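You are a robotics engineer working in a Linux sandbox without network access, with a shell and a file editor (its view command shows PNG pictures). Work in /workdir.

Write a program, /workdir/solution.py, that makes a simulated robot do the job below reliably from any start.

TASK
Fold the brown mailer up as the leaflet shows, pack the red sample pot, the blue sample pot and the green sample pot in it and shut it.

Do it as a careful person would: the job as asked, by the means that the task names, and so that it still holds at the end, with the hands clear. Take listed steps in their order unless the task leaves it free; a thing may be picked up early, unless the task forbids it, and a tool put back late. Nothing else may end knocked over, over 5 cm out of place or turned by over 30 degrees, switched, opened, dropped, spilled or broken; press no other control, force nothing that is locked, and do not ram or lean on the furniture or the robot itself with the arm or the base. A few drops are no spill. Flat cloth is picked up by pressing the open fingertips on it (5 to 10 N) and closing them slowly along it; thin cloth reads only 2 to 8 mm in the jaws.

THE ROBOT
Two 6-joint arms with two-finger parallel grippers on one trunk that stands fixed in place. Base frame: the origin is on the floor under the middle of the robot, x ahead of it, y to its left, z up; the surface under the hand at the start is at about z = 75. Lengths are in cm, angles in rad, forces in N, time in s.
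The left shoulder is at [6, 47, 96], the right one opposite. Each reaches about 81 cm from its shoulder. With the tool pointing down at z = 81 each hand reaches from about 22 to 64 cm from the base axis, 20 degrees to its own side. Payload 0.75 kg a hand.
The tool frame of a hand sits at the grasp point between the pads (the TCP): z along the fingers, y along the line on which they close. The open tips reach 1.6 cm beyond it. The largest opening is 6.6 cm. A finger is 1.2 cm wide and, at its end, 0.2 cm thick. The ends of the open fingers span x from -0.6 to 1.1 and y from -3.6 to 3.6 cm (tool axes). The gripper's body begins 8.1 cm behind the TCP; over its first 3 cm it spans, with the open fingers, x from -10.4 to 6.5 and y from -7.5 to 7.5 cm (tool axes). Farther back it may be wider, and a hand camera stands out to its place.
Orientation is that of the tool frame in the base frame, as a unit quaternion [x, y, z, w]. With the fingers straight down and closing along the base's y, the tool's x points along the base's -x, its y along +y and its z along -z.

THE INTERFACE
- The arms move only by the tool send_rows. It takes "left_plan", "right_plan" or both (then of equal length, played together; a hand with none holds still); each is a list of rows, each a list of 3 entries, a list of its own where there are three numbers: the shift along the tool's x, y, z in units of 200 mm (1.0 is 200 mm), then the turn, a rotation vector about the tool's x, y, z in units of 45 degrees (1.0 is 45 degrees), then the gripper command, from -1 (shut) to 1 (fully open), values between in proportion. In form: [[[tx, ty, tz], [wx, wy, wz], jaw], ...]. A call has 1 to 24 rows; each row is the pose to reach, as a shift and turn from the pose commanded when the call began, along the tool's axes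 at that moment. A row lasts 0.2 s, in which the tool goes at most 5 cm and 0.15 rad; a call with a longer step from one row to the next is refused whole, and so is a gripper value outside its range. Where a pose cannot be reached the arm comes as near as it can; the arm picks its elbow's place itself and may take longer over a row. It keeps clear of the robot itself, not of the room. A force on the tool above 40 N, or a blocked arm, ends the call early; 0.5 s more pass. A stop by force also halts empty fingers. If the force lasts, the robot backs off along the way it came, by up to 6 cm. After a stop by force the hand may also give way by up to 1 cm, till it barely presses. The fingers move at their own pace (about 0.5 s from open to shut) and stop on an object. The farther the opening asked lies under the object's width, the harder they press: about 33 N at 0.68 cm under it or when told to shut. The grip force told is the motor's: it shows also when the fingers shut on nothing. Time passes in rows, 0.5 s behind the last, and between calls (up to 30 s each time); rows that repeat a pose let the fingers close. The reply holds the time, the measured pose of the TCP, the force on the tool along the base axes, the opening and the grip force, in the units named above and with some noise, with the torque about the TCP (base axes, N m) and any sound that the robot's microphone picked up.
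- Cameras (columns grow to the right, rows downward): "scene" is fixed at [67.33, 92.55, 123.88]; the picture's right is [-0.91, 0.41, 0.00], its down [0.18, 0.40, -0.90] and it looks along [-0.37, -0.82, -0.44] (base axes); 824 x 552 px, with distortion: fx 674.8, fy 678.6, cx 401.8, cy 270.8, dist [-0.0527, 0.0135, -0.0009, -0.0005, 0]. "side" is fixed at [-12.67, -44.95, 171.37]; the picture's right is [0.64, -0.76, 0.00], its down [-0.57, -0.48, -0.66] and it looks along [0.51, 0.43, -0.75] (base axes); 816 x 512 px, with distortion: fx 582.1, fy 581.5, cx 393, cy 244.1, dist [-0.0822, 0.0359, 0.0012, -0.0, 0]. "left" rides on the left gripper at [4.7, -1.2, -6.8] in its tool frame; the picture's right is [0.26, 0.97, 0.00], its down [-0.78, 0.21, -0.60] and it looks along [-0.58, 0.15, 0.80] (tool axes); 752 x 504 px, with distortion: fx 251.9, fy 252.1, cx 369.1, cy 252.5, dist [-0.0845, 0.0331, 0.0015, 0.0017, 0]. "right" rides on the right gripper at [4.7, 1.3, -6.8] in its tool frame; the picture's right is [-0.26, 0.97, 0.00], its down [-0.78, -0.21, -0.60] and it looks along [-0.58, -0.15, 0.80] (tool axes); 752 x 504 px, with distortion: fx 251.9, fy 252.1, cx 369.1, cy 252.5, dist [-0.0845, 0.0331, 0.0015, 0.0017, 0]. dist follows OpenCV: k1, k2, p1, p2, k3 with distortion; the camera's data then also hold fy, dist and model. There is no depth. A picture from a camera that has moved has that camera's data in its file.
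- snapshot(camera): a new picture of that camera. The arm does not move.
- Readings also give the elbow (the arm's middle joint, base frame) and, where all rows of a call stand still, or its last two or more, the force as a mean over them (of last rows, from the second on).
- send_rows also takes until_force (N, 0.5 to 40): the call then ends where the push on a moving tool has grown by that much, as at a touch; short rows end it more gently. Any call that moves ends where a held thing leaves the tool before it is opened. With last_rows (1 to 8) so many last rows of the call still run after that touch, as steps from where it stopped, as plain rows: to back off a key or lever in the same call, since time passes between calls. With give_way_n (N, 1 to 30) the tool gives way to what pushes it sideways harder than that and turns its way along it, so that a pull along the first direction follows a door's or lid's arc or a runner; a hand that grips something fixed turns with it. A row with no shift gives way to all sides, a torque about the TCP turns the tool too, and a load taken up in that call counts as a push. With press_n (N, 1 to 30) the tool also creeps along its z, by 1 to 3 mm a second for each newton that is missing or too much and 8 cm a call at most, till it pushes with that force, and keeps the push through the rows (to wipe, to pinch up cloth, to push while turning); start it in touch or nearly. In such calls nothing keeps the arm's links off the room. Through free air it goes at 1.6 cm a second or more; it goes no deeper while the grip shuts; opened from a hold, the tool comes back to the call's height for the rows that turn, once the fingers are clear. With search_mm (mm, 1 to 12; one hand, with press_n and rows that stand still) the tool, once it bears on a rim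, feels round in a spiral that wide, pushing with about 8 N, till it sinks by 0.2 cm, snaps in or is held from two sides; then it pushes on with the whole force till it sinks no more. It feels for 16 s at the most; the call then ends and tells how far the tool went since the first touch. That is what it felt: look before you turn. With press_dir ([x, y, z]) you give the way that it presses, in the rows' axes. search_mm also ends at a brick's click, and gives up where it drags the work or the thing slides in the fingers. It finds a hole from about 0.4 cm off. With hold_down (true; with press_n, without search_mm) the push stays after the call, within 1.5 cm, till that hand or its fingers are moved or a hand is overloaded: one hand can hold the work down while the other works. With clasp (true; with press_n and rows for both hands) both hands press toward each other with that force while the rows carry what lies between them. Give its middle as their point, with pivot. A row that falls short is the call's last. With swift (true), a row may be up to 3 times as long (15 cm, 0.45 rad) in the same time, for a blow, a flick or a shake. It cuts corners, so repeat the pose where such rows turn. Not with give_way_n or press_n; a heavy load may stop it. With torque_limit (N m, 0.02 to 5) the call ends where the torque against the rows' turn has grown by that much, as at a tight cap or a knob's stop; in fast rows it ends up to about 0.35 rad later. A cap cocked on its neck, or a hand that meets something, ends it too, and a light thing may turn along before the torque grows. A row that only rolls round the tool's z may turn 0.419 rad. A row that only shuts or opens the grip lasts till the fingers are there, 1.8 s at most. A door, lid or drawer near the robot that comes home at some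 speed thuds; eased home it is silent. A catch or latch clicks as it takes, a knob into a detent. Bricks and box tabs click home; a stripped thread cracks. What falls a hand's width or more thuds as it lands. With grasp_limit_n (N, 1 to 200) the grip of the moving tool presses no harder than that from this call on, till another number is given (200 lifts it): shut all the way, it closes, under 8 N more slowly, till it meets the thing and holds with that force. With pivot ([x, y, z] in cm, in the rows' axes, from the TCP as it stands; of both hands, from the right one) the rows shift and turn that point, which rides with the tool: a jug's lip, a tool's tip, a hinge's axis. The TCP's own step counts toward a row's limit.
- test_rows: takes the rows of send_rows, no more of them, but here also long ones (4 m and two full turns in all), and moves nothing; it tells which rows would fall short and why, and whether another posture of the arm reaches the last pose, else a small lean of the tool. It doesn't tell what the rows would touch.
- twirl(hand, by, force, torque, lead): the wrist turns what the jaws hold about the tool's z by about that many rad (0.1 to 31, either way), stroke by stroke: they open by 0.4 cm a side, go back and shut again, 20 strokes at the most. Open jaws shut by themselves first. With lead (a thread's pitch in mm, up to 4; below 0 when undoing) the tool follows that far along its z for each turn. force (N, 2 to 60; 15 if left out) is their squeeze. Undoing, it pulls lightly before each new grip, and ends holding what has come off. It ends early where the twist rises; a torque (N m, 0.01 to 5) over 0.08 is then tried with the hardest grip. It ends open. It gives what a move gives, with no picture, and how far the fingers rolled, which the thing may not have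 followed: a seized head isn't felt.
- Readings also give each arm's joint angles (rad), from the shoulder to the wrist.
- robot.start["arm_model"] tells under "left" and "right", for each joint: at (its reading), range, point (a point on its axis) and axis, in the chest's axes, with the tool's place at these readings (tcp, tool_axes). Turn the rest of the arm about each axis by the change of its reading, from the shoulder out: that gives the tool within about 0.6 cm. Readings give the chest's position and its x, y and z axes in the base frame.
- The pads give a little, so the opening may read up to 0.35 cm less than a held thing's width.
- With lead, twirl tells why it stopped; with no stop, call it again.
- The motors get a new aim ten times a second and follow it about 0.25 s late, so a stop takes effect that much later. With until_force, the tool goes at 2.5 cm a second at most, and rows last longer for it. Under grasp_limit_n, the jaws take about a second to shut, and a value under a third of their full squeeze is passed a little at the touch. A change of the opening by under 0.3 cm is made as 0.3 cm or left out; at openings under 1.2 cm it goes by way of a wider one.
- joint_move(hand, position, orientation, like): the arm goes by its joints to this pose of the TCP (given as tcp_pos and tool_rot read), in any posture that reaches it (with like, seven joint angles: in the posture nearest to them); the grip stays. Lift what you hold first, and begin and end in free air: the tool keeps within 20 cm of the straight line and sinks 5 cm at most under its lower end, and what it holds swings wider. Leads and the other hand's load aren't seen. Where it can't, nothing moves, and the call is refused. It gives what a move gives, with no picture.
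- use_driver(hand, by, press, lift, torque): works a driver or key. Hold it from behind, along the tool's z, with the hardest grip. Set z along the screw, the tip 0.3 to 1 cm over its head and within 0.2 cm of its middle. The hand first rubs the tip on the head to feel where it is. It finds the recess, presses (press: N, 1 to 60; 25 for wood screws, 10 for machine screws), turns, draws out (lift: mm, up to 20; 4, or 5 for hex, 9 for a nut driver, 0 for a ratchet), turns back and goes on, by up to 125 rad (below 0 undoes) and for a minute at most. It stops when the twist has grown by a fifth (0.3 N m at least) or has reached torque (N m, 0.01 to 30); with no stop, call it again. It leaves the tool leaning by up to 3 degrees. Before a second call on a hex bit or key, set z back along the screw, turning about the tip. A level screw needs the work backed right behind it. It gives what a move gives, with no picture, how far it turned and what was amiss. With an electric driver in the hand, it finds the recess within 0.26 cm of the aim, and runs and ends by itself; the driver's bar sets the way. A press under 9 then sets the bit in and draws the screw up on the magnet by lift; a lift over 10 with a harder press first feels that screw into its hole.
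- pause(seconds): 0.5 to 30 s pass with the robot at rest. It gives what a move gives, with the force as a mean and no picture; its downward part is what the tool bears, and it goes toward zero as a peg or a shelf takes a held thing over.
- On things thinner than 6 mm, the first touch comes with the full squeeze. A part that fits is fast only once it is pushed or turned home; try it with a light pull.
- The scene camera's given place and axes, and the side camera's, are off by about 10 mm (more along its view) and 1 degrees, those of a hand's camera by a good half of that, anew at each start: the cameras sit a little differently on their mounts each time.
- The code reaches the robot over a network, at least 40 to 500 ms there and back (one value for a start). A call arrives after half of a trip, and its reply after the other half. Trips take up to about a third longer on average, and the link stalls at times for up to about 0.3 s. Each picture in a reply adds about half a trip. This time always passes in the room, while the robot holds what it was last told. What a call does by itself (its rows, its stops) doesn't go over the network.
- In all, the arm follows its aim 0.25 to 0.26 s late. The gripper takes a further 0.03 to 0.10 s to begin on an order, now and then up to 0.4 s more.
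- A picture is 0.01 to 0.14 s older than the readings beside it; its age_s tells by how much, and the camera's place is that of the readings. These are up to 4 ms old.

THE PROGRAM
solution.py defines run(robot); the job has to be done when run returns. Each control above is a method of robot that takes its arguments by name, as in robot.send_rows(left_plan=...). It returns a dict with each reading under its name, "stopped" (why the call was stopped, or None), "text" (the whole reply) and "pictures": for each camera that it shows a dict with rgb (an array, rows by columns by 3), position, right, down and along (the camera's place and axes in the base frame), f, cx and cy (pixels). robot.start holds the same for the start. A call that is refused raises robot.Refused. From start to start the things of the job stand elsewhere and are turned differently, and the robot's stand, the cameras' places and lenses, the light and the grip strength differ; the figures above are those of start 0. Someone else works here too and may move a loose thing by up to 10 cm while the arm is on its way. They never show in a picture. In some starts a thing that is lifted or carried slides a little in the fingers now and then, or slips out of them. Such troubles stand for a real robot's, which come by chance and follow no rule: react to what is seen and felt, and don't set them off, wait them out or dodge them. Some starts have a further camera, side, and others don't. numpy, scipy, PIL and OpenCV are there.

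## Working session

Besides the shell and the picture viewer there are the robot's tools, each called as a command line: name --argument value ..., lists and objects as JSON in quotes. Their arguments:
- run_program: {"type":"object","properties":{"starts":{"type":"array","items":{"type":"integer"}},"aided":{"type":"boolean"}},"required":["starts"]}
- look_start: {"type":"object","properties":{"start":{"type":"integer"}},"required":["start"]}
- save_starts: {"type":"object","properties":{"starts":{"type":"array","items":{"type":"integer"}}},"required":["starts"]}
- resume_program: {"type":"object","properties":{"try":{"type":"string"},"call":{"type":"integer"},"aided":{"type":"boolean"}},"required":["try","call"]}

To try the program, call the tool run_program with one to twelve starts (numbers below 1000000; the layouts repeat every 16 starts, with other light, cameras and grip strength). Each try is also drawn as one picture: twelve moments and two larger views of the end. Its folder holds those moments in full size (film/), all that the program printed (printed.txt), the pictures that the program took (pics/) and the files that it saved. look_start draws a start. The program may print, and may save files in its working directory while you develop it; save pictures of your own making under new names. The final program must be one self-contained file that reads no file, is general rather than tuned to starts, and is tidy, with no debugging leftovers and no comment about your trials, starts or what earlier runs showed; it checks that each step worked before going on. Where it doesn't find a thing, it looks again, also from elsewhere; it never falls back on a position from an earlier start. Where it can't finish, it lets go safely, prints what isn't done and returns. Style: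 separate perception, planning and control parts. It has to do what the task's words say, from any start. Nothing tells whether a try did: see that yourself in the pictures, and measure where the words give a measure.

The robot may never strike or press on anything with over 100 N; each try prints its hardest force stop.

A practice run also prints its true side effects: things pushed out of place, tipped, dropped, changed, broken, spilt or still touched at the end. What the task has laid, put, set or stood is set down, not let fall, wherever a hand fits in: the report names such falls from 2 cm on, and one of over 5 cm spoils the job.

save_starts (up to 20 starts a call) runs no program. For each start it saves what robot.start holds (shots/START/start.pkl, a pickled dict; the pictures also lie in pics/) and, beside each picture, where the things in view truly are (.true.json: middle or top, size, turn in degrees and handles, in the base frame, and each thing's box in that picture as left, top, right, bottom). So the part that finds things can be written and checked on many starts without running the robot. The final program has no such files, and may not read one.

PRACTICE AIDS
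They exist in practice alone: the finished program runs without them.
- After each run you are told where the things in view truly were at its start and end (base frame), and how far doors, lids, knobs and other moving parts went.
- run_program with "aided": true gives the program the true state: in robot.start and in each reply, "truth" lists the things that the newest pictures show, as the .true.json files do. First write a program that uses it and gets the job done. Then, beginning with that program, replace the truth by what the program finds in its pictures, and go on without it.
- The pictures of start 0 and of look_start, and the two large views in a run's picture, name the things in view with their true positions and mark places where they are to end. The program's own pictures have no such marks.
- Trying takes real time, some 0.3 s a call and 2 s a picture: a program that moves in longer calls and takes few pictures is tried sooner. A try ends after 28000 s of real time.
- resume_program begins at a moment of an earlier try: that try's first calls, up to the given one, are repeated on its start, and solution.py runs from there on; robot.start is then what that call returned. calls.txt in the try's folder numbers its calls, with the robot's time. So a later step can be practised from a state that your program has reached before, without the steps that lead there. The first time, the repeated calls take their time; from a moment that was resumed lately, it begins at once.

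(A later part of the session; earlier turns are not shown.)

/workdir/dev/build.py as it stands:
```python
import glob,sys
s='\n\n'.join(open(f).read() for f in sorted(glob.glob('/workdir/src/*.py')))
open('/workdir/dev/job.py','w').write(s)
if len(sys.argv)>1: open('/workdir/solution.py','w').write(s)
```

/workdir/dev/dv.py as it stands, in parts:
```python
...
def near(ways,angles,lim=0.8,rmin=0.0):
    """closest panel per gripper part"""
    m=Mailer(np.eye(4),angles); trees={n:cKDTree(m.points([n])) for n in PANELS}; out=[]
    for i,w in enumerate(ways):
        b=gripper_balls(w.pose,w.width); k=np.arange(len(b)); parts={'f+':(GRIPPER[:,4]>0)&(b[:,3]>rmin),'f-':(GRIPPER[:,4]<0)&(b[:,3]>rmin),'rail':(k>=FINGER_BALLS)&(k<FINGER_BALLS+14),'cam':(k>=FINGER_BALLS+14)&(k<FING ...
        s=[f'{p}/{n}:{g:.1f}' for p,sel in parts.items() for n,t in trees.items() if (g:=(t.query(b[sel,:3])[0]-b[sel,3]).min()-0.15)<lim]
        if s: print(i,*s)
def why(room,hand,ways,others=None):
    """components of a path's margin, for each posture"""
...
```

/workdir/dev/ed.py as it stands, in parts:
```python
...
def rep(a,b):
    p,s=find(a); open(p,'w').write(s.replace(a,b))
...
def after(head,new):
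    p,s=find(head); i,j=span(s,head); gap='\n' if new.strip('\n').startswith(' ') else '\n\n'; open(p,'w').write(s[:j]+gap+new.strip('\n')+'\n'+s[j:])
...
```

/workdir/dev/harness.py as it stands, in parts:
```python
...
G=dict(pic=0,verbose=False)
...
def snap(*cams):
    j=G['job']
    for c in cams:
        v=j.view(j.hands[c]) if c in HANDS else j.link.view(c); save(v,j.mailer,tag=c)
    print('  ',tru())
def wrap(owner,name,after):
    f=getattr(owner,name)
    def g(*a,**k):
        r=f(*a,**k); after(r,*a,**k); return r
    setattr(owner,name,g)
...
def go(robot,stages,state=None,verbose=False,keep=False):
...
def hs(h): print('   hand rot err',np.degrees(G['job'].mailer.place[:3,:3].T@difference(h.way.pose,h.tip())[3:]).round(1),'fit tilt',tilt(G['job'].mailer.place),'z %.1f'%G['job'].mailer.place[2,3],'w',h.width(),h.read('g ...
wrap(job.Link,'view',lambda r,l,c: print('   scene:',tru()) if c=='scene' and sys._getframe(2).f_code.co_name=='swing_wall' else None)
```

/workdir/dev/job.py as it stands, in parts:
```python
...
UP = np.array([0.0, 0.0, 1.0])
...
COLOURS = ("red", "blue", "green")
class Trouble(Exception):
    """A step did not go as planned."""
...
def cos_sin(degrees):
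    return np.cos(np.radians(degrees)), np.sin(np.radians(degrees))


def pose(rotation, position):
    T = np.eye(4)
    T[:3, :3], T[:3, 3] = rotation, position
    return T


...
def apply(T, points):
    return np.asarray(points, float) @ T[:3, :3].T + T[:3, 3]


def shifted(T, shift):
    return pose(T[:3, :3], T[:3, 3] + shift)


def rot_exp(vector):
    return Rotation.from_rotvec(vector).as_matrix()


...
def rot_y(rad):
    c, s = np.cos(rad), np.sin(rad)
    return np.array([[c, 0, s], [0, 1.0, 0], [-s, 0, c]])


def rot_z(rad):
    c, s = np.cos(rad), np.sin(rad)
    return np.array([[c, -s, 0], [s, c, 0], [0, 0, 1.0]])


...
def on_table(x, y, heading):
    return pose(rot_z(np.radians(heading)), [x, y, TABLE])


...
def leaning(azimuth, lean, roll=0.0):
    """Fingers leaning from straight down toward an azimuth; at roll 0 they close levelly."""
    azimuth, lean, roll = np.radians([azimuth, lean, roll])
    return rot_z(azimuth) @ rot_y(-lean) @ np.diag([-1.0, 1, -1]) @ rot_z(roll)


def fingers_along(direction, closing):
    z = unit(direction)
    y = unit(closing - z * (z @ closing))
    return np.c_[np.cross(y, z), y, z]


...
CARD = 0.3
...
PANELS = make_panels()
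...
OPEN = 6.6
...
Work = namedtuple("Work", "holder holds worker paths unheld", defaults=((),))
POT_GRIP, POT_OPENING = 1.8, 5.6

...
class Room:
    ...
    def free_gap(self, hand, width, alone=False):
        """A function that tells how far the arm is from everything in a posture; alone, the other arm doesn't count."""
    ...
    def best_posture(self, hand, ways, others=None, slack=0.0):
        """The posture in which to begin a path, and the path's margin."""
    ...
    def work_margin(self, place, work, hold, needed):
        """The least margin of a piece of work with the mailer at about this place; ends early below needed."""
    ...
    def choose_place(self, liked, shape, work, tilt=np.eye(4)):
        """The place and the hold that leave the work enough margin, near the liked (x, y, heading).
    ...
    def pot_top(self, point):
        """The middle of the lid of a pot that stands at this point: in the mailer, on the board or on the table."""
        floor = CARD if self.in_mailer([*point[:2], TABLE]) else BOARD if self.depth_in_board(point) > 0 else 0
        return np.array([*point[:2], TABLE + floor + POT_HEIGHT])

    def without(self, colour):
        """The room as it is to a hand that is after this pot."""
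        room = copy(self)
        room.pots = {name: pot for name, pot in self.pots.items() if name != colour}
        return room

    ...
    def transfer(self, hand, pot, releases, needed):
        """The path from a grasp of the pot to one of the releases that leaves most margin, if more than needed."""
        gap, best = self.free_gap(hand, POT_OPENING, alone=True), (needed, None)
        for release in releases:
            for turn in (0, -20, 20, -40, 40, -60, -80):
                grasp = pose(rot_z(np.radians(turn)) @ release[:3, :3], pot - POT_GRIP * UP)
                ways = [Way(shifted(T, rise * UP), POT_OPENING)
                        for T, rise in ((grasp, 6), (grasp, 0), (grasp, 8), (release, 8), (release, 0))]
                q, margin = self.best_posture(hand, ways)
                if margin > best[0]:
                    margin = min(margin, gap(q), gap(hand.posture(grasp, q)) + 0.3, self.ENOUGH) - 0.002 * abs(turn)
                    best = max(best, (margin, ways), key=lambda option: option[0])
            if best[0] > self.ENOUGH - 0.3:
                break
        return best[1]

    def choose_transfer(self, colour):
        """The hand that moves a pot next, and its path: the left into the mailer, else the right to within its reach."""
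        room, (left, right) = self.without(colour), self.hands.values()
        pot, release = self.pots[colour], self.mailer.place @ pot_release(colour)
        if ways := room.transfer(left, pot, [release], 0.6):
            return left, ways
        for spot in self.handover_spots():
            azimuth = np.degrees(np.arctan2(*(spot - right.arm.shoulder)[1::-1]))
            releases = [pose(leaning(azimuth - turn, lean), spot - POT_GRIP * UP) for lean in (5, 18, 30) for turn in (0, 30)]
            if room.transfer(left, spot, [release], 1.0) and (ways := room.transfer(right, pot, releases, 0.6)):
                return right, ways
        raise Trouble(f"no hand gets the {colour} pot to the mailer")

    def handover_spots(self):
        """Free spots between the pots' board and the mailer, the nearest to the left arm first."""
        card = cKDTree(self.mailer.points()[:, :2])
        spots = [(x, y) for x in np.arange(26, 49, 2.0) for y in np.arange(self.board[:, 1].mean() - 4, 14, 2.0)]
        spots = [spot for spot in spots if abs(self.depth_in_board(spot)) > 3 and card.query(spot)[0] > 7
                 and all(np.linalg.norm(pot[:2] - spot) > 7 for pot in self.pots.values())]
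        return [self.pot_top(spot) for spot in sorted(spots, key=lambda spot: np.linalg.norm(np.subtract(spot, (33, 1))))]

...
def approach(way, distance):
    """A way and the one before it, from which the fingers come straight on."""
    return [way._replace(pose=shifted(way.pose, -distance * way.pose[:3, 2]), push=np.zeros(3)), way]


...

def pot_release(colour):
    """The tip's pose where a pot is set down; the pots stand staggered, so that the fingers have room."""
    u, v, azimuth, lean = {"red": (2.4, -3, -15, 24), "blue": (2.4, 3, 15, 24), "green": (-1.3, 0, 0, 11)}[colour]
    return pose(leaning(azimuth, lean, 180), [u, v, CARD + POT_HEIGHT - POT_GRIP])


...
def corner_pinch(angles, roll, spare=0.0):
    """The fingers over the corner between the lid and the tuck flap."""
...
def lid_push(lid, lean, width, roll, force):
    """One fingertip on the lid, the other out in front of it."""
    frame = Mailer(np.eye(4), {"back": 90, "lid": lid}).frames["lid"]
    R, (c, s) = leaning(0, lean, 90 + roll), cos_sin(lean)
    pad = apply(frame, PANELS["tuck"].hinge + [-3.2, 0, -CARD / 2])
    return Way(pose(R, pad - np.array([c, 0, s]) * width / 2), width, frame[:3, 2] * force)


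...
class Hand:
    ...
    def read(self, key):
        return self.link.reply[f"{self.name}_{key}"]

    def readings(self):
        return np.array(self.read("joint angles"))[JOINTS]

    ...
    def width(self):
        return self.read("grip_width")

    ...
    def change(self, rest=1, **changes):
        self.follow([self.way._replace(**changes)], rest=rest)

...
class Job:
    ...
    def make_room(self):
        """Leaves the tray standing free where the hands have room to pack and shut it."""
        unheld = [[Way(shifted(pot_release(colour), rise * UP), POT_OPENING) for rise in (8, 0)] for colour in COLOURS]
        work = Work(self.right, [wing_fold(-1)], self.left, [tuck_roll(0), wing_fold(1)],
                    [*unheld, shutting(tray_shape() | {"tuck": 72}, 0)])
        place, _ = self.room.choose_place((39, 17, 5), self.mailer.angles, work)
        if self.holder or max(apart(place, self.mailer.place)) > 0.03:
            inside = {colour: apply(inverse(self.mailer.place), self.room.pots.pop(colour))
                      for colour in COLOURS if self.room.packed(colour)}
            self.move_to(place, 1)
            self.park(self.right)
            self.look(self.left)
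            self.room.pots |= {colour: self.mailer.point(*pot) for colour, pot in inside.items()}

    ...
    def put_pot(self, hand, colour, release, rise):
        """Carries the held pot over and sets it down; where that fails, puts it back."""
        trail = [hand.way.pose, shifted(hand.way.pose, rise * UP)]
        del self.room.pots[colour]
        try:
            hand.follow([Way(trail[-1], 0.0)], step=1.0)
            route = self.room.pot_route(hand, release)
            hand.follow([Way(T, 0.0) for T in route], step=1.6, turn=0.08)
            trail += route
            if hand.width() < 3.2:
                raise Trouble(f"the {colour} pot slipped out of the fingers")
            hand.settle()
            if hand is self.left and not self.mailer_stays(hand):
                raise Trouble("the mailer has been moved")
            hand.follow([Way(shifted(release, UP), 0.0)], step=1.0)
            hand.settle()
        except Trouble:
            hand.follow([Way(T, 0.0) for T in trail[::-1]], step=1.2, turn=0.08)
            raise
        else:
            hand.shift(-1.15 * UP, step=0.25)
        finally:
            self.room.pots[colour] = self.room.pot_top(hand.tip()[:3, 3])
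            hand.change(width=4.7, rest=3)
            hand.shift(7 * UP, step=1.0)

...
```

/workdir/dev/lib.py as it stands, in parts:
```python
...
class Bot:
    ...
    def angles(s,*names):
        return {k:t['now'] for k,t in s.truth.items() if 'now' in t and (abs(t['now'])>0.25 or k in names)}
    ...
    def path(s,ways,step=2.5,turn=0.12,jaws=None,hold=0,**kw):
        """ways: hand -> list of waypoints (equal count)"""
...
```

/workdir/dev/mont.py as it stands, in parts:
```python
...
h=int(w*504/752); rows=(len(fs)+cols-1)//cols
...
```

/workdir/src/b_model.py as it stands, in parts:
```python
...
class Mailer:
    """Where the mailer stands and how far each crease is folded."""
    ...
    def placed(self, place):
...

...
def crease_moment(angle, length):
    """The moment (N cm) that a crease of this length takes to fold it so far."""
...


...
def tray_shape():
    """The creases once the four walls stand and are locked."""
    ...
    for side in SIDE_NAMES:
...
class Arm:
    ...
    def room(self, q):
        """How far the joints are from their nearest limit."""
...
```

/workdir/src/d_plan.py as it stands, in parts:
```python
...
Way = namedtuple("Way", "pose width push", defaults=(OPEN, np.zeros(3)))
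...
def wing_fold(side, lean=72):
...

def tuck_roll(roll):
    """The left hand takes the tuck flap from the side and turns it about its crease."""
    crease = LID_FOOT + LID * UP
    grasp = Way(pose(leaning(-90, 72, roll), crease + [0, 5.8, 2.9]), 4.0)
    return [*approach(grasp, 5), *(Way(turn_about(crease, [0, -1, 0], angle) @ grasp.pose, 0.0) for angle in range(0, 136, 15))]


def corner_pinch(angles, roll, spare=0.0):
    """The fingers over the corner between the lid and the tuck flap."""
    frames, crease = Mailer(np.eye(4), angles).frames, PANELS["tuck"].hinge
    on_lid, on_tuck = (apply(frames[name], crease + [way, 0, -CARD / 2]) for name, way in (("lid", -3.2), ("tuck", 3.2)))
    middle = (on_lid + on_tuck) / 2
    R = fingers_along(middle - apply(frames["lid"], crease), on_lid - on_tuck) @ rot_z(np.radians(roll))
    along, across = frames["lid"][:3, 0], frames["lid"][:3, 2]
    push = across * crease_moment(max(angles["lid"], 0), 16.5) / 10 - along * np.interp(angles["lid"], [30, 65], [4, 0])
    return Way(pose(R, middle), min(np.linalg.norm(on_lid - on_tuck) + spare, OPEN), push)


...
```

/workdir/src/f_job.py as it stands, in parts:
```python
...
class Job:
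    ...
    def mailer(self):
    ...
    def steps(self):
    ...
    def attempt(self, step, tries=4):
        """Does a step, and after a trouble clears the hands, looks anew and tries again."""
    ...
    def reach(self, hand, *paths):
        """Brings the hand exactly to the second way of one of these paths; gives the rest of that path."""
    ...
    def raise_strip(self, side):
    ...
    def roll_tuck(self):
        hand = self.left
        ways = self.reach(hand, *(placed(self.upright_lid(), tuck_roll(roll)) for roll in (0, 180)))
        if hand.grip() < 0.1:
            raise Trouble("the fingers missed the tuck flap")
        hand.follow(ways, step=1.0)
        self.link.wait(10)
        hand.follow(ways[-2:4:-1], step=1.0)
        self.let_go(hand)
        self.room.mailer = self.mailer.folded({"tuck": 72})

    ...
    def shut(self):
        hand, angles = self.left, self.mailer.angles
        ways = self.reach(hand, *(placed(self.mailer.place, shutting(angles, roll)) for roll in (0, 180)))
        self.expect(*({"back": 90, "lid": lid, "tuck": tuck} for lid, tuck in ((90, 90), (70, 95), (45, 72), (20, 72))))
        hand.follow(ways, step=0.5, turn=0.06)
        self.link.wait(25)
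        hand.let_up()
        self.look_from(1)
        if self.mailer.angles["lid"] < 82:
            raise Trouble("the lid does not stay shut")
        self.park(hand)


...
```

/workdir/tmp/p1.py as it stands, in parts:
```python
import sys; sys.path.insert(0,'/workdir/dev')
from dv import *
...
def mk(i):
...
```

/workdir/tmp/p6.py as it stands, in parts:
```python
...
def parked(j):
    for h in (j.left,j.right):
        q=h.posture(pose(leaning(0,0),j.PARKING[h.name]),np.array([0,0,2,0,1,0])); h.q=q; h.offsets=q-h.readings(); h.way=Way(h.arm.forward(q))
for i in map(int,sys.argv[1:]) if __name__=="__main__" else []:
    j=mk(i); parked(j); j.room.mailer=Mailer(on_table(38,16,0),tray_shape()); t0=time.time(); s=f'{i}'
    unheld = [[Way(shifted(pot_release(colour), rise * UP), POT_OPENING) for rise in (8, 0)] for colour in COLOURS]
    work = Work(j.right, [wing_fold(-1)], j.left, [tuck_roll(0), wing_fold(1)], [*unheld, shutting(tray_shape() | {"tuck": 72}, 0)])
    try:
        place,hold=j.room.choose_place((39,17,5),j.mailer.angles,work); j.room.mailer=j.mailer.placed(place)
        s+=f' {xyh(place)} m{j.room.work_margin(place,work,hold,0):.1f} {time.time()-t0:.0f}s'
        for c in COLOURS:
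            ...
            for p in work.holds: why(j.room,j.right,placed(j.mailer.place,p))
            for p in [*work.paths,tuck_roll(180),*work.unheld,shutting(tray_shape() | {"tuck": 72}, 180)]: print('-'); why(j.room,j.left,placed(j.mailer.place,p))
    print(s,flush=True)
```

```bash
cd /workdir && python3 - <<'E'
import re
s=open('tmp/p6.py').read()
s=s.replace("h.offsets=q-h.readings(); ","j.link.reply[h.name+'_joint angles']=list(np.insert(q,2,0)); ")
open('tmp/p6.py','w').write(s)
E
cat > tmp/p7.py <<'E'
import sys; sys.path.insert(0,'/workdir/tmp')
from p1 import *
from p6 import parked
j=mk(9); parked(j); j.room.pots={}
def skewed(way,deg):
    R=way.pose[:3,:3]; return way._replace(pose=pose(rot_exp(np.radians(deg)*R[:,1]*np.sign(R[:,1]@[1,0,-0.5]))@R,way.pose[:3,3]))
def sh(angles,roll,sk,v):
    def cp(a,spare=0):
        k=np.interp(a['lid'],[0,65],[1,0]); w=skewed(corner_pinch(a,roll,spare),-sk*k); return w._replace(pose=shifted(w.pose,[0,v,0]))
    over = cp(angles,1.2)._replace(push=np.zeros(3))
    tucks = np.linspace(angles["tuck"], 120, 4)
    ways = [*approach(over, 5), *(cp(angles | {"tuck": tuck}) for tuck in tucks)]
    ways += [cp({"back": np.interp(lid, [0, 30], [angles["back"], 90]), "lid": lid, "tuck": 120}) for lid in range(10, 71, 10)]
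    return ways + [(lambda w:w._replace(pose=shifted(w.pose,[0,v,0])))(lid_push(*station, roll, force)) for *station, force in ((72, 28, 4.2, 3), (73, 18, 6.2, 3), (80, 15, 6.4, 4), (90, 15, 6.4, 8))]
A=tray_shape()|{'tuck':72,'left wing':100,'right wing':100}
if __name__=='__main__':
  for w in sh(A,0,50,3): print(w.pose[:3,3],w.pose[:3,2],w.pose[:3,1],round(w.width,1),w.push)
  for spot in [(38,16,0),(36,16,0),(34,16,0),(36,16,15),(36,16,30),(36,16,-15),(36,22,0),(40,20,15),(36,12,0)]:
    P=on_table(*spot); j.room.mailer=Mailer(P,tray_shape()); s=f'{spot} '
    for roll in (0,180):
        for sk in (0,20,30,40,50,60,70):
            s+=f' {j.room.best_posture(j.left,placed(P,sh(A,roll,sk,3)))[1]:5.1f}'
        s+=' |'
    print(s)
E
python3 tmp/p7.py
```

```text
[ 7.08  6.83 18.75] [-0.52 -0.77 -0.38] [ 0.59  0.   -0.81] 6.6 [0. 0. 0.]
[ 4.48  3.   16.87] [-0.52 -0.77 -0.38] [ 0.59  0.   -0.81] 6.6 [0. 0. 0.]
[ 4.48  3.   16.87] [-0.52 -0.77 -0.38] [ 0.59  0.   -0.81] 5.4 [-0.  0. -4.]
[ 4.38  3.   16.43] [-0.46 -0.77 -0.45] [ 0.69  0.   -0.72] 4.8 [-0.  0. -4.]
[ 4.4   3.   15.99] [-0.4  -0.77 -0.51] [ 0.79  0.   -0.62] 4.2 [-0.  0. -4.]
[ 4.55  3.   15.56] [-0.32 -0.77 -0.56] [ 0.87  0.   -0.5 ] 3.5 [-0.  0. -4.]
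[ 2.99  3.   15.19] [-0.25 -0.67 -0.69] [ 0.94 -0.   -0.34] 3.5 [ 0.07  0.   -4.05]
[ 1.52  3.   14.55] [-0.14 -0.57 -0.81] [ 0.98  0.   -0.17] 3.5 [ 0.46  0.   -4.09]
[ 0.18  3.   13.67] [-0.   -0.45 -0.89] [ 1.  0. -0.] 3.5 [ 0.95  0.   -4.07]
[-0.99  3.   12.57] [ 0.16 -0.33 -0.93] [0.98 0.   0.17] 3.5 [ 0.71  0.   -3.13]
[-1.95  3.   11.28] [ 0.34 -0.2  -0.92] [ 0.94 -0.    0.34] 3.5 [ 0.21  0.   -2.42]
[-2.67  3.    9.84] [ 0.5  -0.07 -0.86] [ 0.87 -0.    0.5 ] 3.5 [-0.49  0.   -2.  ]
[-3.13  3.    8.3 ] [ 0.64  0.   -0.77] [0.77 0.   0.64] 3.5 [-0.76  0.   -2.1 ]
[-3.75  3.    8.16] [ 0.47  0.   -0.88] [0.88 0.   0.47] 4.2 [-0.93  0.   -2.85]
[-4.89  3.    8.05] [ 0.31  0.   -0.95] [0.95 0.   0.31] 6.2 [-0.88  0.   -2.87]
[-5.29  3.    7.2 ] [ 0.26  0.   -0.97] [0.97 0.   0.26] 6.4 [-0.69  0.   -3.94]
[-5.44  3.    5.77] [ 0.26  0.   -0.97] [0.97 0.   0.26] 6.4 [-0.  0. -8.]
(38, 16, 0)   -inf  -inf   2.0   3.5   3.1   2.8   2.5 |  -inf  -inf  -inf  -inf  -inf  -inf  -inf |
(36, 16, 0)   -inf  -inf   3.0   3.4   3.1   2.7   2.4 |  -inf  -inf  -inf  -inf  -inf  -inf  -inf |
(34, 16, 0)   -inf   1.5   2.6   2.6   2.6   2.6   2.4 |  -inf  -inf  -inf  -inf  -inf  -inf  -inf |
(36, 16, 15)   -inf   3.1   3.1   3.1   3.1   2.9   2.4 |  -inf  -inf  -inf  -inf  -inf  -inf  -inf |
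(36, 16, 30)    3.3   3.4   3.4   3.4   3.1   2.3  -inf |  -inf  -inf  -inf  -inf  -inf  -inf  -inf |
(36, 16, -15)   -inf  -inf  -inf   0.9   2.2  -inf  -inf |  -inf  -inf  -inf  -inf  -inf  -inf  -inf |
(36, 22, 0)   -inf  -inf   2.4   3.0   2.7   2.4  -inf |  -inf  -inf  -inf  -inf  -inf  -inf  -inf |
(40, 20, 15)   -inf   2.4   3.7   3.8   3.4   3.0   2.7 |  -inf  -inf  -inf  -inf  -inf  -inf  -inf |
(36, 12, 0)   -inf  -inf   3.2   3.4   3.4   3.1   2.7 |  -inf  -inf  -inf  -inf  -inf  -inf  -inf |
```

```bash
cd /workdir && cat dev/ed.py && cat > tmp/e1.py <<'E'
import sys; sys.path.insert(0,'/workdir/dev')
from ed import *
import re
def sub(f,a,b):
    s=open(f).read(); assert s.count(a)==1,(a,s.count(a)); open(f,'w').write(s.replace(a,b))
f='src/d_plan.py'
s=open(f).read(); i=s.index('def corner_pinch')
s=s[:i]+'''def corner_pinch(angles, spare=0.0):
    """The fingers over the corner between the lid and the tuck flap; on an upright lid they come from the left."""
    frames, crease = Mailer(np.eye(4), angles).frames, PANELS["tuck"].hinge
    on_lid, on_tuck = (apply(frames[name], crease + [way, 0, -CARD / 2]) for name, way in (("lid", -3.2), ("tuck", 3.2)))
    middle = (on_lid + on_tuck) / 2
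    R = fingers_along(middle - apply(frames["lid"], crease), on_lid - on_tuck)
    R = R @ rot_y(np.radians(np.interp(angles["lid"], [0, 65], [-42, 0])))
    along, across = frames["lid"][:3, 0], frames["lid"][:3, 2]
    push = across * crease_moment(max(angles["lid"], 0), 16.5) / 10 - along * np.interp(angles["lid"], [30, 65], [4, 0])
    return Way(pose(R, middle), min(np.linalg.norm(on_lid - on_tuck) + spare, OPEN), push)


def lid_push(lid, lean, width, force):
    """One fingertip on the lid, the other out in front of it."""
    frame = Mailer(np.eye(4), {"back": 90, "lid": lid}).frames["lid"]
    R, (c, s) = leaning(0, lean, 90), cos_sin(lean)
    pad = apply(frame, PANELS["tuck"].hinge + [-3.2, 0, -CARD / 2])
    return Way(pose(R, pad - np.array([c, 0, s]) * width / 2), width, frame[:3, 2] * force)


def shutting(angles):
    """Pinches the tuck flap in, leads it behind the front wall, lets it go and presses the lid home."""
    over = corner_pinch(angles, spare=1.2)._replace(push=np.zeros(3))
    ways = [*approach(over, 5), *(corner_pinch(angles | {"tuck": tuck}) for tuck in np.linspace(angles["tuck"], 120, 4))]
    ways += [corner_pinch({"back": np.interp(lid, [0, 30], [angles["back"], 90]), "lid": lid, "tuck": 120})
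             for lid in range(10, 71, 10)]
    return ways + [lid_push(*station) for station in ((72, 28, 4.2, 3), (73, 18, 6.2, 3), (80, 15, 6.4, 4), (90, 15, 6.4, 8))]
'''
open(f,'w').write(s)
sub(f,'def tuck_roll(roll):','def tuck_roll(lean=76):')
sub(f,'leaning(-90, 72, roll), crease','leaning(-90, lean, 180), crease')
f='src/f_job.py'
sub(f,'[tuck_roll(0), wing_fold(1)],\n                    [*unheld, shutting(tray_shape() | {"tuck": 72}, 0)])','[tuck_roll(), wing_fold(1)],\n                    [*unheld, shutting(tray_shape() | {"tuck": 72})])')
sub(f,'tuck_roll(roll)) for roll in (0, 180))','tuck_roll(lean)) for lean in (76, 84))')
sub(f,'self.reach(hand, *(placed(self.mailer.place, shutting(angles, roll)) for roll in (0, 180)))','self.reach(hand, placed(self.mailer.place, shutting(angles)))')
E
python3 tmp/e1.py && python3 dev/build.py && sed -i 's/tuck_roll(0)/tuck_roll()/; s/{"tuck": 72}, 0)/{"tuck": 72})/; s/,tuck_roll(180),\*work.unheld,shutting(tray_shape() | {"tuck": 72}, 180)\]/,*work.unheld]/' tmp/p6.py && python3 - <<'E'
import sys; sys.path.insert(0,'/workdir/tmp')
from p1 import *
A=tray_shape()|{'tuck':72,'left wing':100,'right wing':100}
for w in shutting(A)[:3]: print(w.pose[:3,3],w.pose[:3,2],w.pose[:3,1],round(w.width,1),w.push)
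E
(timeout 500 python3 tmp/p6.py 0 1 2 3 4 5 6 7 > tmp/a.txt &  timeout 500 python3 tmp/p6.py 8 9 10 11 12 13 14 15 > tmp/b.txt; wait); cat tmp/a.txt tmp/b.txt | cut -c1-220
```

```text
"""tiny edit helpers for the src files"""
import glob
def find(t):
    c=[(p,open(p).read()) for p in sorted(glob.glob('/workdir/src/*.py'))]; c=[(p,s) for p,s in c if t in s]
    assert len(c)==1 and c[0][1].count(t)==1,(t,[(p,s.count(t)) for p,s in c]); return c[0]
def rep(a,b):
    p,s=find(a); open(p,'w').write(s.replace(a,b))
def span(s,head):
    i=s.index(head); i=s.rfind('\n',0,i)+1; ind=len(s[i:])-len(s[i:].lstrip(' ')); j=s.index('\n',i)+1; end=j
    while j<len(s):
        k=s.find('\n',j); k=len(s) if k<0 else k+1; l=s[j:k]
        if l.strip():
            if len(l)-len(l.lstrip(' '))<=ind: break
            end=k
        j=k
    return i,end
def fn(head,new):
    """replaces the def that starts with head"""
    p,s=find(head); i,j=span(s,head); open(p,'w').write(s[:i]+new.strip('\n')+'\n'+s[j:])
def drop(head):
    p,s=find(head); i,j=span(s,head); open(p,'w').write(s[:i]+s[j:].lstrip('\n'))
def after(head,new):
    p,s=find(head); i,j=span(s,head); gap='\n' if new.strip('\n').startswith(' ') else '\n\n'; open(p,'w').write(s[:j]+gap+new.strip('\n')+'\n'+s[j:])
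def show(*heads):
    for head in heads: p,s=find(head); i,j=span(s,head); print(s[i:j])
[ 7.48  3.35 19.05] [-0.6  -0.67 -0.44] [ 0.59  0.   -0.81] 6.6 [0. 0. 0.]
[ 4.48  0.   16.87] [-0.6  -0.67 -0.44] [ 0.59  0.   -0.81] 6.6 [0. 0. 0.]
[ 4.48  0.   16.87] [-0.6  -0.67 -0.44] [ 0.59  0.   -0.81] 5.4 [-0.  0. -4.]
0 [ 33.  17. -16.] m1.5 2s no hand gets the red pot to the mailer
1 [35. 14. 12.] m2.0 0s r:r3[40.  -4.4] r:l3 no hand gets the blue pot to the mailer
2 [35. 17. 12.] m2.0 0s r:r3[44.  -6.8] r:l3 no hand gets the blue pot to the mailer
3 [35. 17. 12.] m1.8 1s r:l2 no hand gets the blue pot to the mailer
4 [35. 17. 12.] m1.5 1s r:r2[34.  -1.8] r:l2 no hand gets the blue pot to the mailer
5 [35.  15.5 12. ] m1.6 0s r:l2 no hand gets the blue pot to the mailer
6 [ 33.   12.5 -16. ] m1.5 2s r:l3 no hand gets the blue pot to the mailer
7 [35. 14. 12.] m2.0 0s r:r2[34.  -3.1] r:l2 no hand gets the blue pot to the mailer
8 [ 33.  17. -16.] m1.5 2s r:l3 no hand gets the blue pot to the mailer
9 [35.  18.5 12. ] m1.7 1s r:l2 no hand gets the blue pot to the mailer
10 [35.  15.5 12. ] m2.0 0s r:l2 no hand gets the blue pot to the mailer
11 [35. 14. 12.] m2.0 0s r:r2[34.  -4.1] r:l2 no hand gets the blue pot to the mailer
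12 [35. 14. 12.] m2.0 0s r:r2[34.  -4.5] r:l2 no hand gets the blue pot to the mailer
13 [35. 14. 12.] m2.0 0s r:r3[34.  -4.2] r:l2 no hand gets the blue pot to the mailer
14 [35.  15.5 12. ] m1.5 0s r:r2[34.  -3.1] r:l2 no hand gets the blue pot to the mailer
15 [35. 14. 12.] m2.0 0s r:l2 no hand gets the blue pot to the mailer
```

```bash
cd /workdir && cat > tmp/p8.py <<'E'
import sys; sys.path.insert(0,'/workdir/tmp')
from p1 import *
from p6 import parked
j=mk(9); parked(j); P=on_table(35,17,12); j.room.mailer=Mailer(P,tray_shape()); j.room.pots={}
for c in COLOURS:
    for w in (5.6,4.7,3.8):
        ways=[Way(shifted(P@pot_release(c),r*UP),w) for r in (8,0)]; print(c,w); why(j.room,j.left,ways)
    j.room.pots[c]=j.room.pot_top((P@pot_release(c))[:3,3])
j=mk(0); parked(j); P=on_table(33,17,-16); j.room.mailer=Mailer(P,tray_shape()); print(j.room.pots, j.room.handover_spots()[:5])
E
python3 tmp/p8.py
```

```text
red 5.6
   left [ 1.   0.3  1.9 -0.5  0.7 -1.9] lim/sing/fixed/far/other [10.7  3.2  4.2 27.  99. ] 
   left [ 1.   0.3  1.9  2.6 -0.7  1.2] lim/sing/fixed/far/other [ 6.3  3.2  4.2 27.  99. ] 
red 4.7
   left [ 1.   0.3  1.9 -0.5  0.7 -1.9] lim/sing/fixed/far/other [10.7  3.2  4.2 27.  99. ] 
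   left [ 1.   0.3  1.9  2.6 -0.7  1.2] lim/sing/fixed/far/other [ 6.3  3.2  4.2 27.  99. ] 
red 3.8
   left [ 1.   0.3  1.9 -0.5  0.7 -1.9] lim/sing/fixed/far/other [10.7  3.2  4.2 27.  99. ] 
   left [ 1.   0.3  1.9  2.6 -0.7  1.2] lim/sing/fixed/far/other [ 6.3  3.2  4.2 27.  99. ] 
blue 5.6
   left [ 0.9  0.3  1.9 -0.5  0.9 -1.4] lim/sing/fixed/far/other [11.   4.5  0.2 27.8 99. ] 
   left [ 0.9  0.3  1.9  2.6 -0.9  1.7] lim/sing/fixed/far/other [ 6.7  4.5  0.2 27.8 99. ] 
blue 4.7
   left [ 0.9  0.3  1.9 -0.5  0.9 -1.4] lim/sing/fixed/far/other [11.   4.5  0.6 27.8 99. ] 
   left [ 0.9  0.3  1.9  2.6 -0.9  1.7] lim/sing/fixed/far/other [ 6.7  4.5  0.6 27.8 99. ] 
blue 3.8
   left [ 0.9  0.3  1.9 -0.5  0.9 -1.4] lim/sing/fixed/far/other [11.   4.5  1.  27.8 99. ] 
   left [ 0.9  0.3  1.9  2.6 -0.9  1.7] lim/sing/fixed/far/other [ 6.7  4.5  1.  27.8 99. ] 
green 5.6
   left [ 0.9  0.3  1.9 -0.2  0.9 -1.9] lim/sing/fixed/far/other [11.4  4.2  1.  28.7 99. ] 
   left [ 0.9  0.3  1.9  2.9 -0.9  1.3] lim/sing/fixed/far/other [ 2.   4.2  1.  28.7 99. ] 
green 4.7
   left [ 0.9  0.3  1.9 -0.2  0.9 -1.9] lim/sing/fixed/far/other [11.4  4.2  1.1 28.7 99. ] 
   left [ 0.9  0.3  1.9  2.9 -0.9  1.3] lim/sing/fixed/far/other [ 2.   4.2  1.1 28.7 99. ] 
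green 3.8
   left [ 0.9  0.3  1.9 -0.2  0.9 -1.9] lim/sing/fixed/far/other [11.4  4.2  1.1 28.7 99. ] 
   left [ 0.9  0.3  1.9  2.9 -0.9  1.3] lim/sing/fixed/far/other [ 2.   4.2  1.1 28.7 99. ] 
{'red': array([24.1, -0.9, 78.9]), 'blue': array([31.6, -1. , 78.9]), 'green': array([39.1, -1.2, 78.9])} [array([44. ,  7. , 78.4]), array([46. ,  7. , 78.4]), array([48. ,  1. , 78.4]), array([48. , -1. , 78.4]), array([48. ,  3. , 78.4])]
```

```bash
cd /workdir && cat > tmp/e1.py <<'E'
import sys; sys.path.insert(0,'/workdir/dev')
from ed import *
rep('POT_GRIP, POT_OPENING = 1.8, 5.6','POT_GRIP, POT_OPENING, POT_LOOSE = 1.8, 5.6, 4.6')
rep('''                ways = [Way(shifted(T, rise * UP), POT_OPENING)
                        for T, rise in ((grasp, 6), (grasp, 0), (grasp, 8), (release, 8), (release, 0))]
''','''                ways = [Way(shifted(grasp, rise * UP), POT_OPENING) for rise in (6, 0, 8)] + setting_down(release)
''')
after('def pot_release(colour)','''
def setting_down(release):
    return [Way(shifted(release, rise * UP), POT_LOOSE) for rise in (8, 0)]
''')
rep('''    def without(self, colour):
        """The room as it is to a hand that is after this pot."""
        room = copy(self)
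        room.pots = {name: pot for name, pot in self.pots.items() if name != colour}''','''    def without(self, *colours):
        """The room as it is once these pots are out of the way."""
        room = copy(self)
        room.pots = {name: pot for name, pot in self.pots.items() if name not in colours}''')
rep('''        unheld = [[Way(shifted(pot_release(colour), rise * UP), POT_OPENING) for rise in (8, 0)] for colour in COLOURS]
''','''        unheld = [setting_down(pot_release(colour)) for colour in COLOURS]
''')
rep('''        place, _ = self.room.choose_place((39, 17, 5), self.mailer.angles, work)
''','''        liked = (37, max(17, self.room.board[:, 1].max() + 17), 5)
        place, _ = self.room.without(*COLOURS).choose_place(liked, self.mailer.angles, work)
''')
rep('hand.change(width=4.7, rest=3)','hand.change(width=POT_LOOSE, rest=3)')
rep('room.transfer(left, pot, [release], 0.6)','room.transfer(left, pot, [release], 0.4)')
rep('room.transfer(left, spot, [release], 1.0)','room.transfer(left, spot, [release], 0.5)')
rep('"red": (2.4, -3, -15, 24), "blue": (2.4, 3, 15, 24)','"red": (2.4, -3.2, -15, 24), "blue": (2.4, 3.2, 15, 24)')
E
python3 tmp/e1.py && python3 dev/build.py && python3 - <<'E'
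s=open('/workdir/tmp/p6.py').read()
s=s.replace('[[Way(shifted(pot_release(colour), rise * UP), POT_OPENING) for rise in (8, 0)] for colour in COLOURS]','[setting_down(pot_release(c)) for c in COLOURS]').replace('j.room.choose_place((39,17,5)','j.room.without(*COLOURS).choose_place((37,max(17,j.room.board[:,1].max()+17),5)').replace('j.room.work_margin(','j.room.without(*COLOURS).work_margin(')
open('/workdir/tmp/p6.py','w').write(s)
import sys; sys.path.insert(0,'/workdir/tmp')
from p1 import *
for c in COLOURS: print(c); near([Way(shifted(pot_release(c),r*UP),4.6) for r in (8,4,0)],tray_shape(),1.5)
E
(timeout 500 python3 tmp/p6.py 0 1 2 3 4 5 6 7 > tmp/a.txt &  timeout 500 python3 tmp/p6.py 8 9 10 11 12 13 14 15 > tmp/b.txt; wait); cat tmp/a.txt tmp/b.txt | cut -c1-220
```

```text
red
0 cam/tuck:1.1
1 cam/lid:1.1 cam/tuck:1.5
2 f+/right top:1.5 f+/right inner:1.3 cam/lid:1.1
blue
0 cam/tuck:1.1
1 cam/lid:1.1 cam/tuck:1.5
2 f-/left top:1.5 f-/left inner:1.3 cam/lid:1.1
green
2 f+/front:0.7 f-/front:0.7
0 [ 33.    16.75 -16.  ] m1.5 4s no hand gets the red pot to the mailer
1 [35. 14. 12.] m2.0 0s r:r3[40.  -4.4] r:l3 b:r3[40.  -4.4] b:l3 g:r2[26.  -2.4] g:l2
2 [35.   16.56 12.  ] m2.0 0s r:r3[44.  -6.8] r:l3 b:l2 g:l2
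3 [35. 17. 12.] m1.8 1s r:l2 b:l2 g:r2[34.  -0.2] g:l2
4 [35.   17.62 12.  ] m1.8 0s r:r2[34.   0.2] r:l2 b:r3[34.   0.2] b:l2 g:r2[34.   0.2] g:l2
5 [35.  15.5 12. ] m1.6 0s r:l2 b:l2 g:r2[32.  -2.1] g:l2
6 [35.   18.51 -9.  ] m1.6 2s r:l2 b:l3 g:r3[32.  -4.3] g:l3
7 [35. 14. 12.] m2.0 0s r:r2[34.  -3.1] r:l2 b:r2[34.  -3.1] b:l2 g:r2[34.  -3.1] g:l2
8 [ 33.    18.05 -16.  ] m1.4 5s r:l3 b:l4 g:l4
9 [35.  18.5 12. ] m1.7 1s r:l2 b:l2 g:r2[32.   0.2] g:l2
10 [35.   14.96 12.  ] m2.0 0s r:l2 b:l2 g:r2[34.  -2.4] g:l2
11 [35. 14. 12.] m2.0 0s r:r2[34.  -4.1] r:l2 b:r2[32.  -4.1] b:l2 g:r2[32.  -4.1] g:l2
12 [35. 14. 12.] m2.0 0s r:r2[32.  -4.5] r:l2 b:r2[32.  -4.5] b:l2 g:r2[32.  -4.5] g:l2
13 [35. 14. 12.] m2.0 0s r:r3[34.  -4.2] r:l2 b:r3[32.  -4.2] b:l2 g:r2[32.  -4.2] g:l2
14 [35.  15.5 12. ] m1.5 0s r:r2[32.  -3.1] r:l2 b:r2[32.  -3.1] b:l2 g:r2[32.  -3.1] g:l2
15 [35. 14. 12.] m2.0 0s r:l2 b:r2[32.  -4.3] b:l2 g:r2[32.  -4.3] g:l2
```

```bash
cd /workdir && cat > tmp/p8.py <<'E'
import sys; sys.path.insert(0,'/workdir/tmp')
from p1 import *
from p6 import parked
j=mk(0); parked(j); P=on_table(33,17,-16); j.room.mailer=Mailer(P,tray_shape()); R=j.room.without('red'); pot=j.room.pots['red']
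release=P@pot_release('red'); gap=R.free_gap(j.left,5.6,True)
for turn in (0, -20, 20, -40, 40, -60, -80):
    grasp = pose(rot_z(np.radians(turn)) @ release[:3, :3], pot - POT_GRIP * UP)
    ways = [Way(shifted(grasp, rise * UP), POT_OPENING) for rise in (6, 0, 8)] + setting_down(release)
    print(turn); why(R,j.left,ways)
E
python3 tmp/p8.py
```

```text
0
   left [ 1.3  0.5  1.7 -0.5  0.7 -2. ] lim/sing/fixed/far/other [ 9.   1.5 -1.7 30.  99. ] 
   left [ 1.3  0.5  1.7  2.7 -0.7  1.1] lim/sing/fixed/far/other [ 3.9  1.5 -1.7 30.  99. ] 
-20
   left [ 1.3  0.5  1.8 -0.3  0.6 -2.5] lim/sing/fixed/far/other [ 7.4  1.5 -1.7 30.  99. ] 
   left [ 1.3  0.5  1.8  2.9 -0.6  0.6] lim/sing/fixed/far/other [ 2.7  1.5 -1.7 30.  99. ] 
20
   left [ 1.4  0.6  1.5 -0.5  0.9 -1.7] lim/sing/fixed/far/other [ 8.   1.5 -1.5 30.  99. ] 
   left [ 1.4  0.6  1.5  2.7 -0.9  1.5] lim/sing/fixed/far/other [ 3.9  1.5 -1.5 30.  99. ] 
-40
   left [1.2 0.4 1.8 0.  0.5 3.1] lim/sing/fixed/far/other [99. 99. 99. 99. 99.] breaks at 0: [1.2  0.44 1.78 0.03 0.51 3.08] -> [array([1.2 , 0.44, 1.78, 0.03, 0.51, 3.08]), array([ 1.2 ,  0.44,  1.78, -3.11, -0.51, -0.06])]
   left [ 1.2  0.4  1.8 -3.1 -0.5 -0.1] lim/sing/fixed/far/other [99. 99. 99. 99. 99.] breaks at 0: [ 1.2   0.44  1.78 -3.11 -0.51 -0.06] -> [array([1.2 , 0.44, 1.78, 0.03, 0.51, 3.08]), array([ 1.2 ,  0.44,  1.78, -3.11, -0.51, -0.06])]
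40
   left [ 1.4  0.7  1.4 -0.5  1.1 -1.4] lim/sing/fixed/far/other [ 6.7  1.5 -1.4 30.  99. ] 
   left [ 1.4  0.7  1.4  2.7 -1.1  1.7] lim/sing/fixed/far/other [ 3.9  1.5 -1.4 30.  99. ] 
-60
   left [1.1 0.5 1.7 0.3 0.6 2.4] lim/sing/fixed/far/other [ 4.3  2.6  0.4 33.6 99. ] breaks at 6: [1.09 0.34 1.86 0.19 0.54 2.77] -> [array([1.05, 0.29, 1.95, 0.01, 0.49, 3.12]), array([ 1.05,  0.29,  1.95, -3.13, -0.49, -0.02])]
   left [ 1.1  0.5  1.7 -2.8 -0.6 -0.7] lim/sing/fixed/far/other [ 1.5  2.6  0.4 33.6 99. ] breaks at 6: [ 1.09  0.34  1.86 -2.96 -0.54 -0.38] -> [array([1.05, 0.29, 1.95, 0.01, 0.49, 3.12]), array([ 1.05,  0.29,  1.95, -3.13, -0.49, -0.02])]
-80
   left [1.1 0.5 1.7 0.5 0.8 2. ] lim/sing/fixed/far/other [ 1.3  2.8  1.2 31.2 99. ] breaks at 8: [1.   0.27 1.98 0.09 0.48 2.97] -> [array([ 0.98,  0.24,  2.02, -0.14,  0.46, -2.87]), array([ 0.98,  0.24,  2.02,  3.  , -0.46,  0.27])]
   left [ 1.1  0.5  1.7 -2.7 -0.8 -1.2] lim/sing/fixed/far/other [ 2.9  3.3  1.2 31.8 99. ] breaks at 7: [ 1.02  0.32  1.9  -2.86 -0.55 -0.57] -> [array([1.  , 0.27, 1.98, 0.09, 0.48, 2.97]), array([ 1.  ,  0.27,  1.98, -3.05, -0.48, -0.17])]
```

```bash
cd /workdir && cat > tmp/e1.py <<'E'
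import sys; sys.path.insert(0,'/workdir/dev')
from ed import *
rep('np.arange(self.board[:, 1].mean() - 4, 14, 2.0)]','np.arange(-14, 14, 2.0)]')
rep("""Free spots between the pots' board and the mailer, the nearest to the left arm first.""","""Free spots for a pot within the reach of both hands, the handiest first.""")
E
python3 tmp/e1.py && python3 dev/build.py && (timeout 500 python3 tmp/p6.py 0 1 2 3 4 5 6 7 > tmp/a.txt &  timeout 500 python3 tmp/p6.py 8 9 10 11 12 13 14 15 > tmp/b.txt; wait); cat tmp/a.txt tmp/b.txt | cut -c1-220
cat > solution.py <<'E'
import sys; sys.path.insert(0,'/workdir/dev')
from harness import *
def run(robot):
    go(robot,steps(),keep=True)
E
python3 - <<'E'
s=open('/workdir/dev/harness.py').read()
s=s[:s.index("wrap(job.Link,'view'")]
s+='''def steps(first=0,last=99,tries=1):
    """the job's steps as stages"""
    def stage(i):
        def f(j):
            name,step=j.steps()[i]
            if tries==1: step()
            elif not j.attempt(step,tries): raise Trouble('gave up')
        f.__name__=f'step{i}'; return f
    return [stage(i) for i in range(first,min(last+1,15))]
wrap(job.Job,'pinch_flap',lambda r,j,h,w: print('   pinch',h.width(),h.read('grip_force')))
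'''
open('/workdir/dev/harness.py','w').write(s)
E
grep -n "print('   pinch'" src/f_job.py; python3 -c "
import sys; sys.path.insert(0,'/workdir/tmp')
from p1 import *
print([ (i,n) for i,(n,_) in enumerate(mk(0).steps())])"; cat dev/show.sh dev/pics.sh
```

```text
0 [ 33.    16.75 -16.  ] m1.5 4s r:r3[ 32. -10.] r:l3 b:l3 g:r3[28.  0.] g:l3
1 [35. 14. 12.] m2.0 0s r:r3[40. -4.] r:l3 b:r3[40. -4.] b:l3 g:r2[28. -4.] g:l2
2 [35.   16.56 12.  ] m2.0 0s r:r3[44. -6.] r:l3 b:l2 g:l2
3 [35. 17. 12.] m1.8 1s r:l2 b:l2 g:r2[32. -2.] g:l2
4 [35.   17.62 12.  ] m1.8 0s r:r2[32.  0.] r:l2 b:r3[32.  0.] b:l2 g:r2[32.  0.] g:l2
5 [35.  15.5 12. ] m1.6 0s r:l2 b:l2 g:r2[32. -2.] g:l2
6 [35.   18.51 -9.  ] m1.6 2s r:l2 b:l3 g:r3[32. -4.] g:l3
7 [35. 14. 12.] m2.0 0s r:r2[34. -4.] r:l2 b:r2[32. -4.] b:l2 g:r2[32. -4.] g:l2
8 [ 33.    18.05 -16.  ] m1.4 5s r:l3 b:l4 g:l4
9 [35.  18.5 12. ] m1.7 1s r:l2 b:l2 g:r2[32.  0.] g:l2
10 [35.   14.96 12.  ] m2.0 0s r:l2 b:l2 g:r2[32. -4.] g:l2
11 [35. 14. 12.] m2.0 0s r:r2[34. -4.] r:l2 b:r2[32. -4.] b:l2 g:r2[32. -4.] g:l2
12 [35. 14. 12.] m2.0 0s r:r2[34. -4.] r:l2 b:r2[32. -4.] b:l2 g:r2[32. -4.] g:l2
13 [35. 14. 12.] m2.0 0s r:r3[34. -4.] r:l2 b:r3[32. -4.] b:l2 g:r2[32. -4.] g:l2
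14 [35.  15.5 12. ] m1.5 0s r:r2[32. -2.] r:l2 b:r2[32. -2.] b:l2 g:r3[32. -2.] g:l2
15 [35. 14. 12.] m2.0 0s r:l2 b:r2[32. -4.] b:l2 g:r2[32. -4.] g:l2
372:        print('   pinch', hand.width(), hand.read("grip_force"))
414:        print('   pinch', hand.width(), hand.read("grip_force"))
[(0, 'find the mailer'), (1, 'find the pots'), (2, 'raise the back wall'), (3, 'raise the front wall'), (4, 'fold the right back ear in'), (5, 'fold the right front ear in'), (6, 'fold and lock the right wall'), (7, 'fold the left back ear in'), (8, 'fold the left front ear in'), (9, 'fold and lock the left wall'), (10, 'pack the red pot'), (11, 'pack the blue pot'), (12, 'pack the green pot'), (13, 'fold the tuck flap and the wings'), (14, 'shut the lid')]
#!/bin/bash
# show.sh: logs of the newest run; pictures: pics.sh
cd /workdir; N=$(ls runs | sort | tail -1 | cut -d_ -f1); for R in runs/${N}_*; do echo "#### $R"; if [ -n "$1" ]; then grep -E "$1" $R/log.txt; else cat $R/log.txt; fi | tail -${2:-200} | cut -c1-260; grep -A12 Traceback $R/printed.txt; done
#!/bin/bash
# pics.sh n cols width [start]: last n overlays of each start of the newest run
cd /workdir; N=$(ls runs | sort | tail -1 | cut -d_ -f1); python3 dev/mont.py tmp/m.png ${2:-3} ${3:-520} $(for R in runs/${N}_start${4:-*}; do ls $R/o*.jpg | tail -${1:-3}; done)
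```

```bash
cd /workdir && sed -i "/print('   pinch'/d" src/f_job.py && python3 dev/build.py && cat >> dev/harness.py <<'E'
def before(owner,name,f0):
    f=getattr(owner,name)
    def g(*a,**k):
        f0(*a,**k); return f(*a,**k)
    setattr(owner,name,g)
def peek(j,h,*a):
    if G['verbose']: hs(h); snap('scene')
before(job.Job,'let_go',peek)
before(job.Hand,'let_up',lambda h: peek(None,h))
E
cat > solution.py <<'E'
import sys; sys.path.insert(0,'/workdir/dev')
from harness import *
def run(robot):
    go(robot,steps(0,3,2)+steps(4,5)+['j.raise_strip(-1)','G["verbose"]=True']+steps(6,6)+['G["verbose"]=False']+steps(7,8)+['G["verbose"]=True']+steps(9),keep=True)
E
```

```text
(no output)
```

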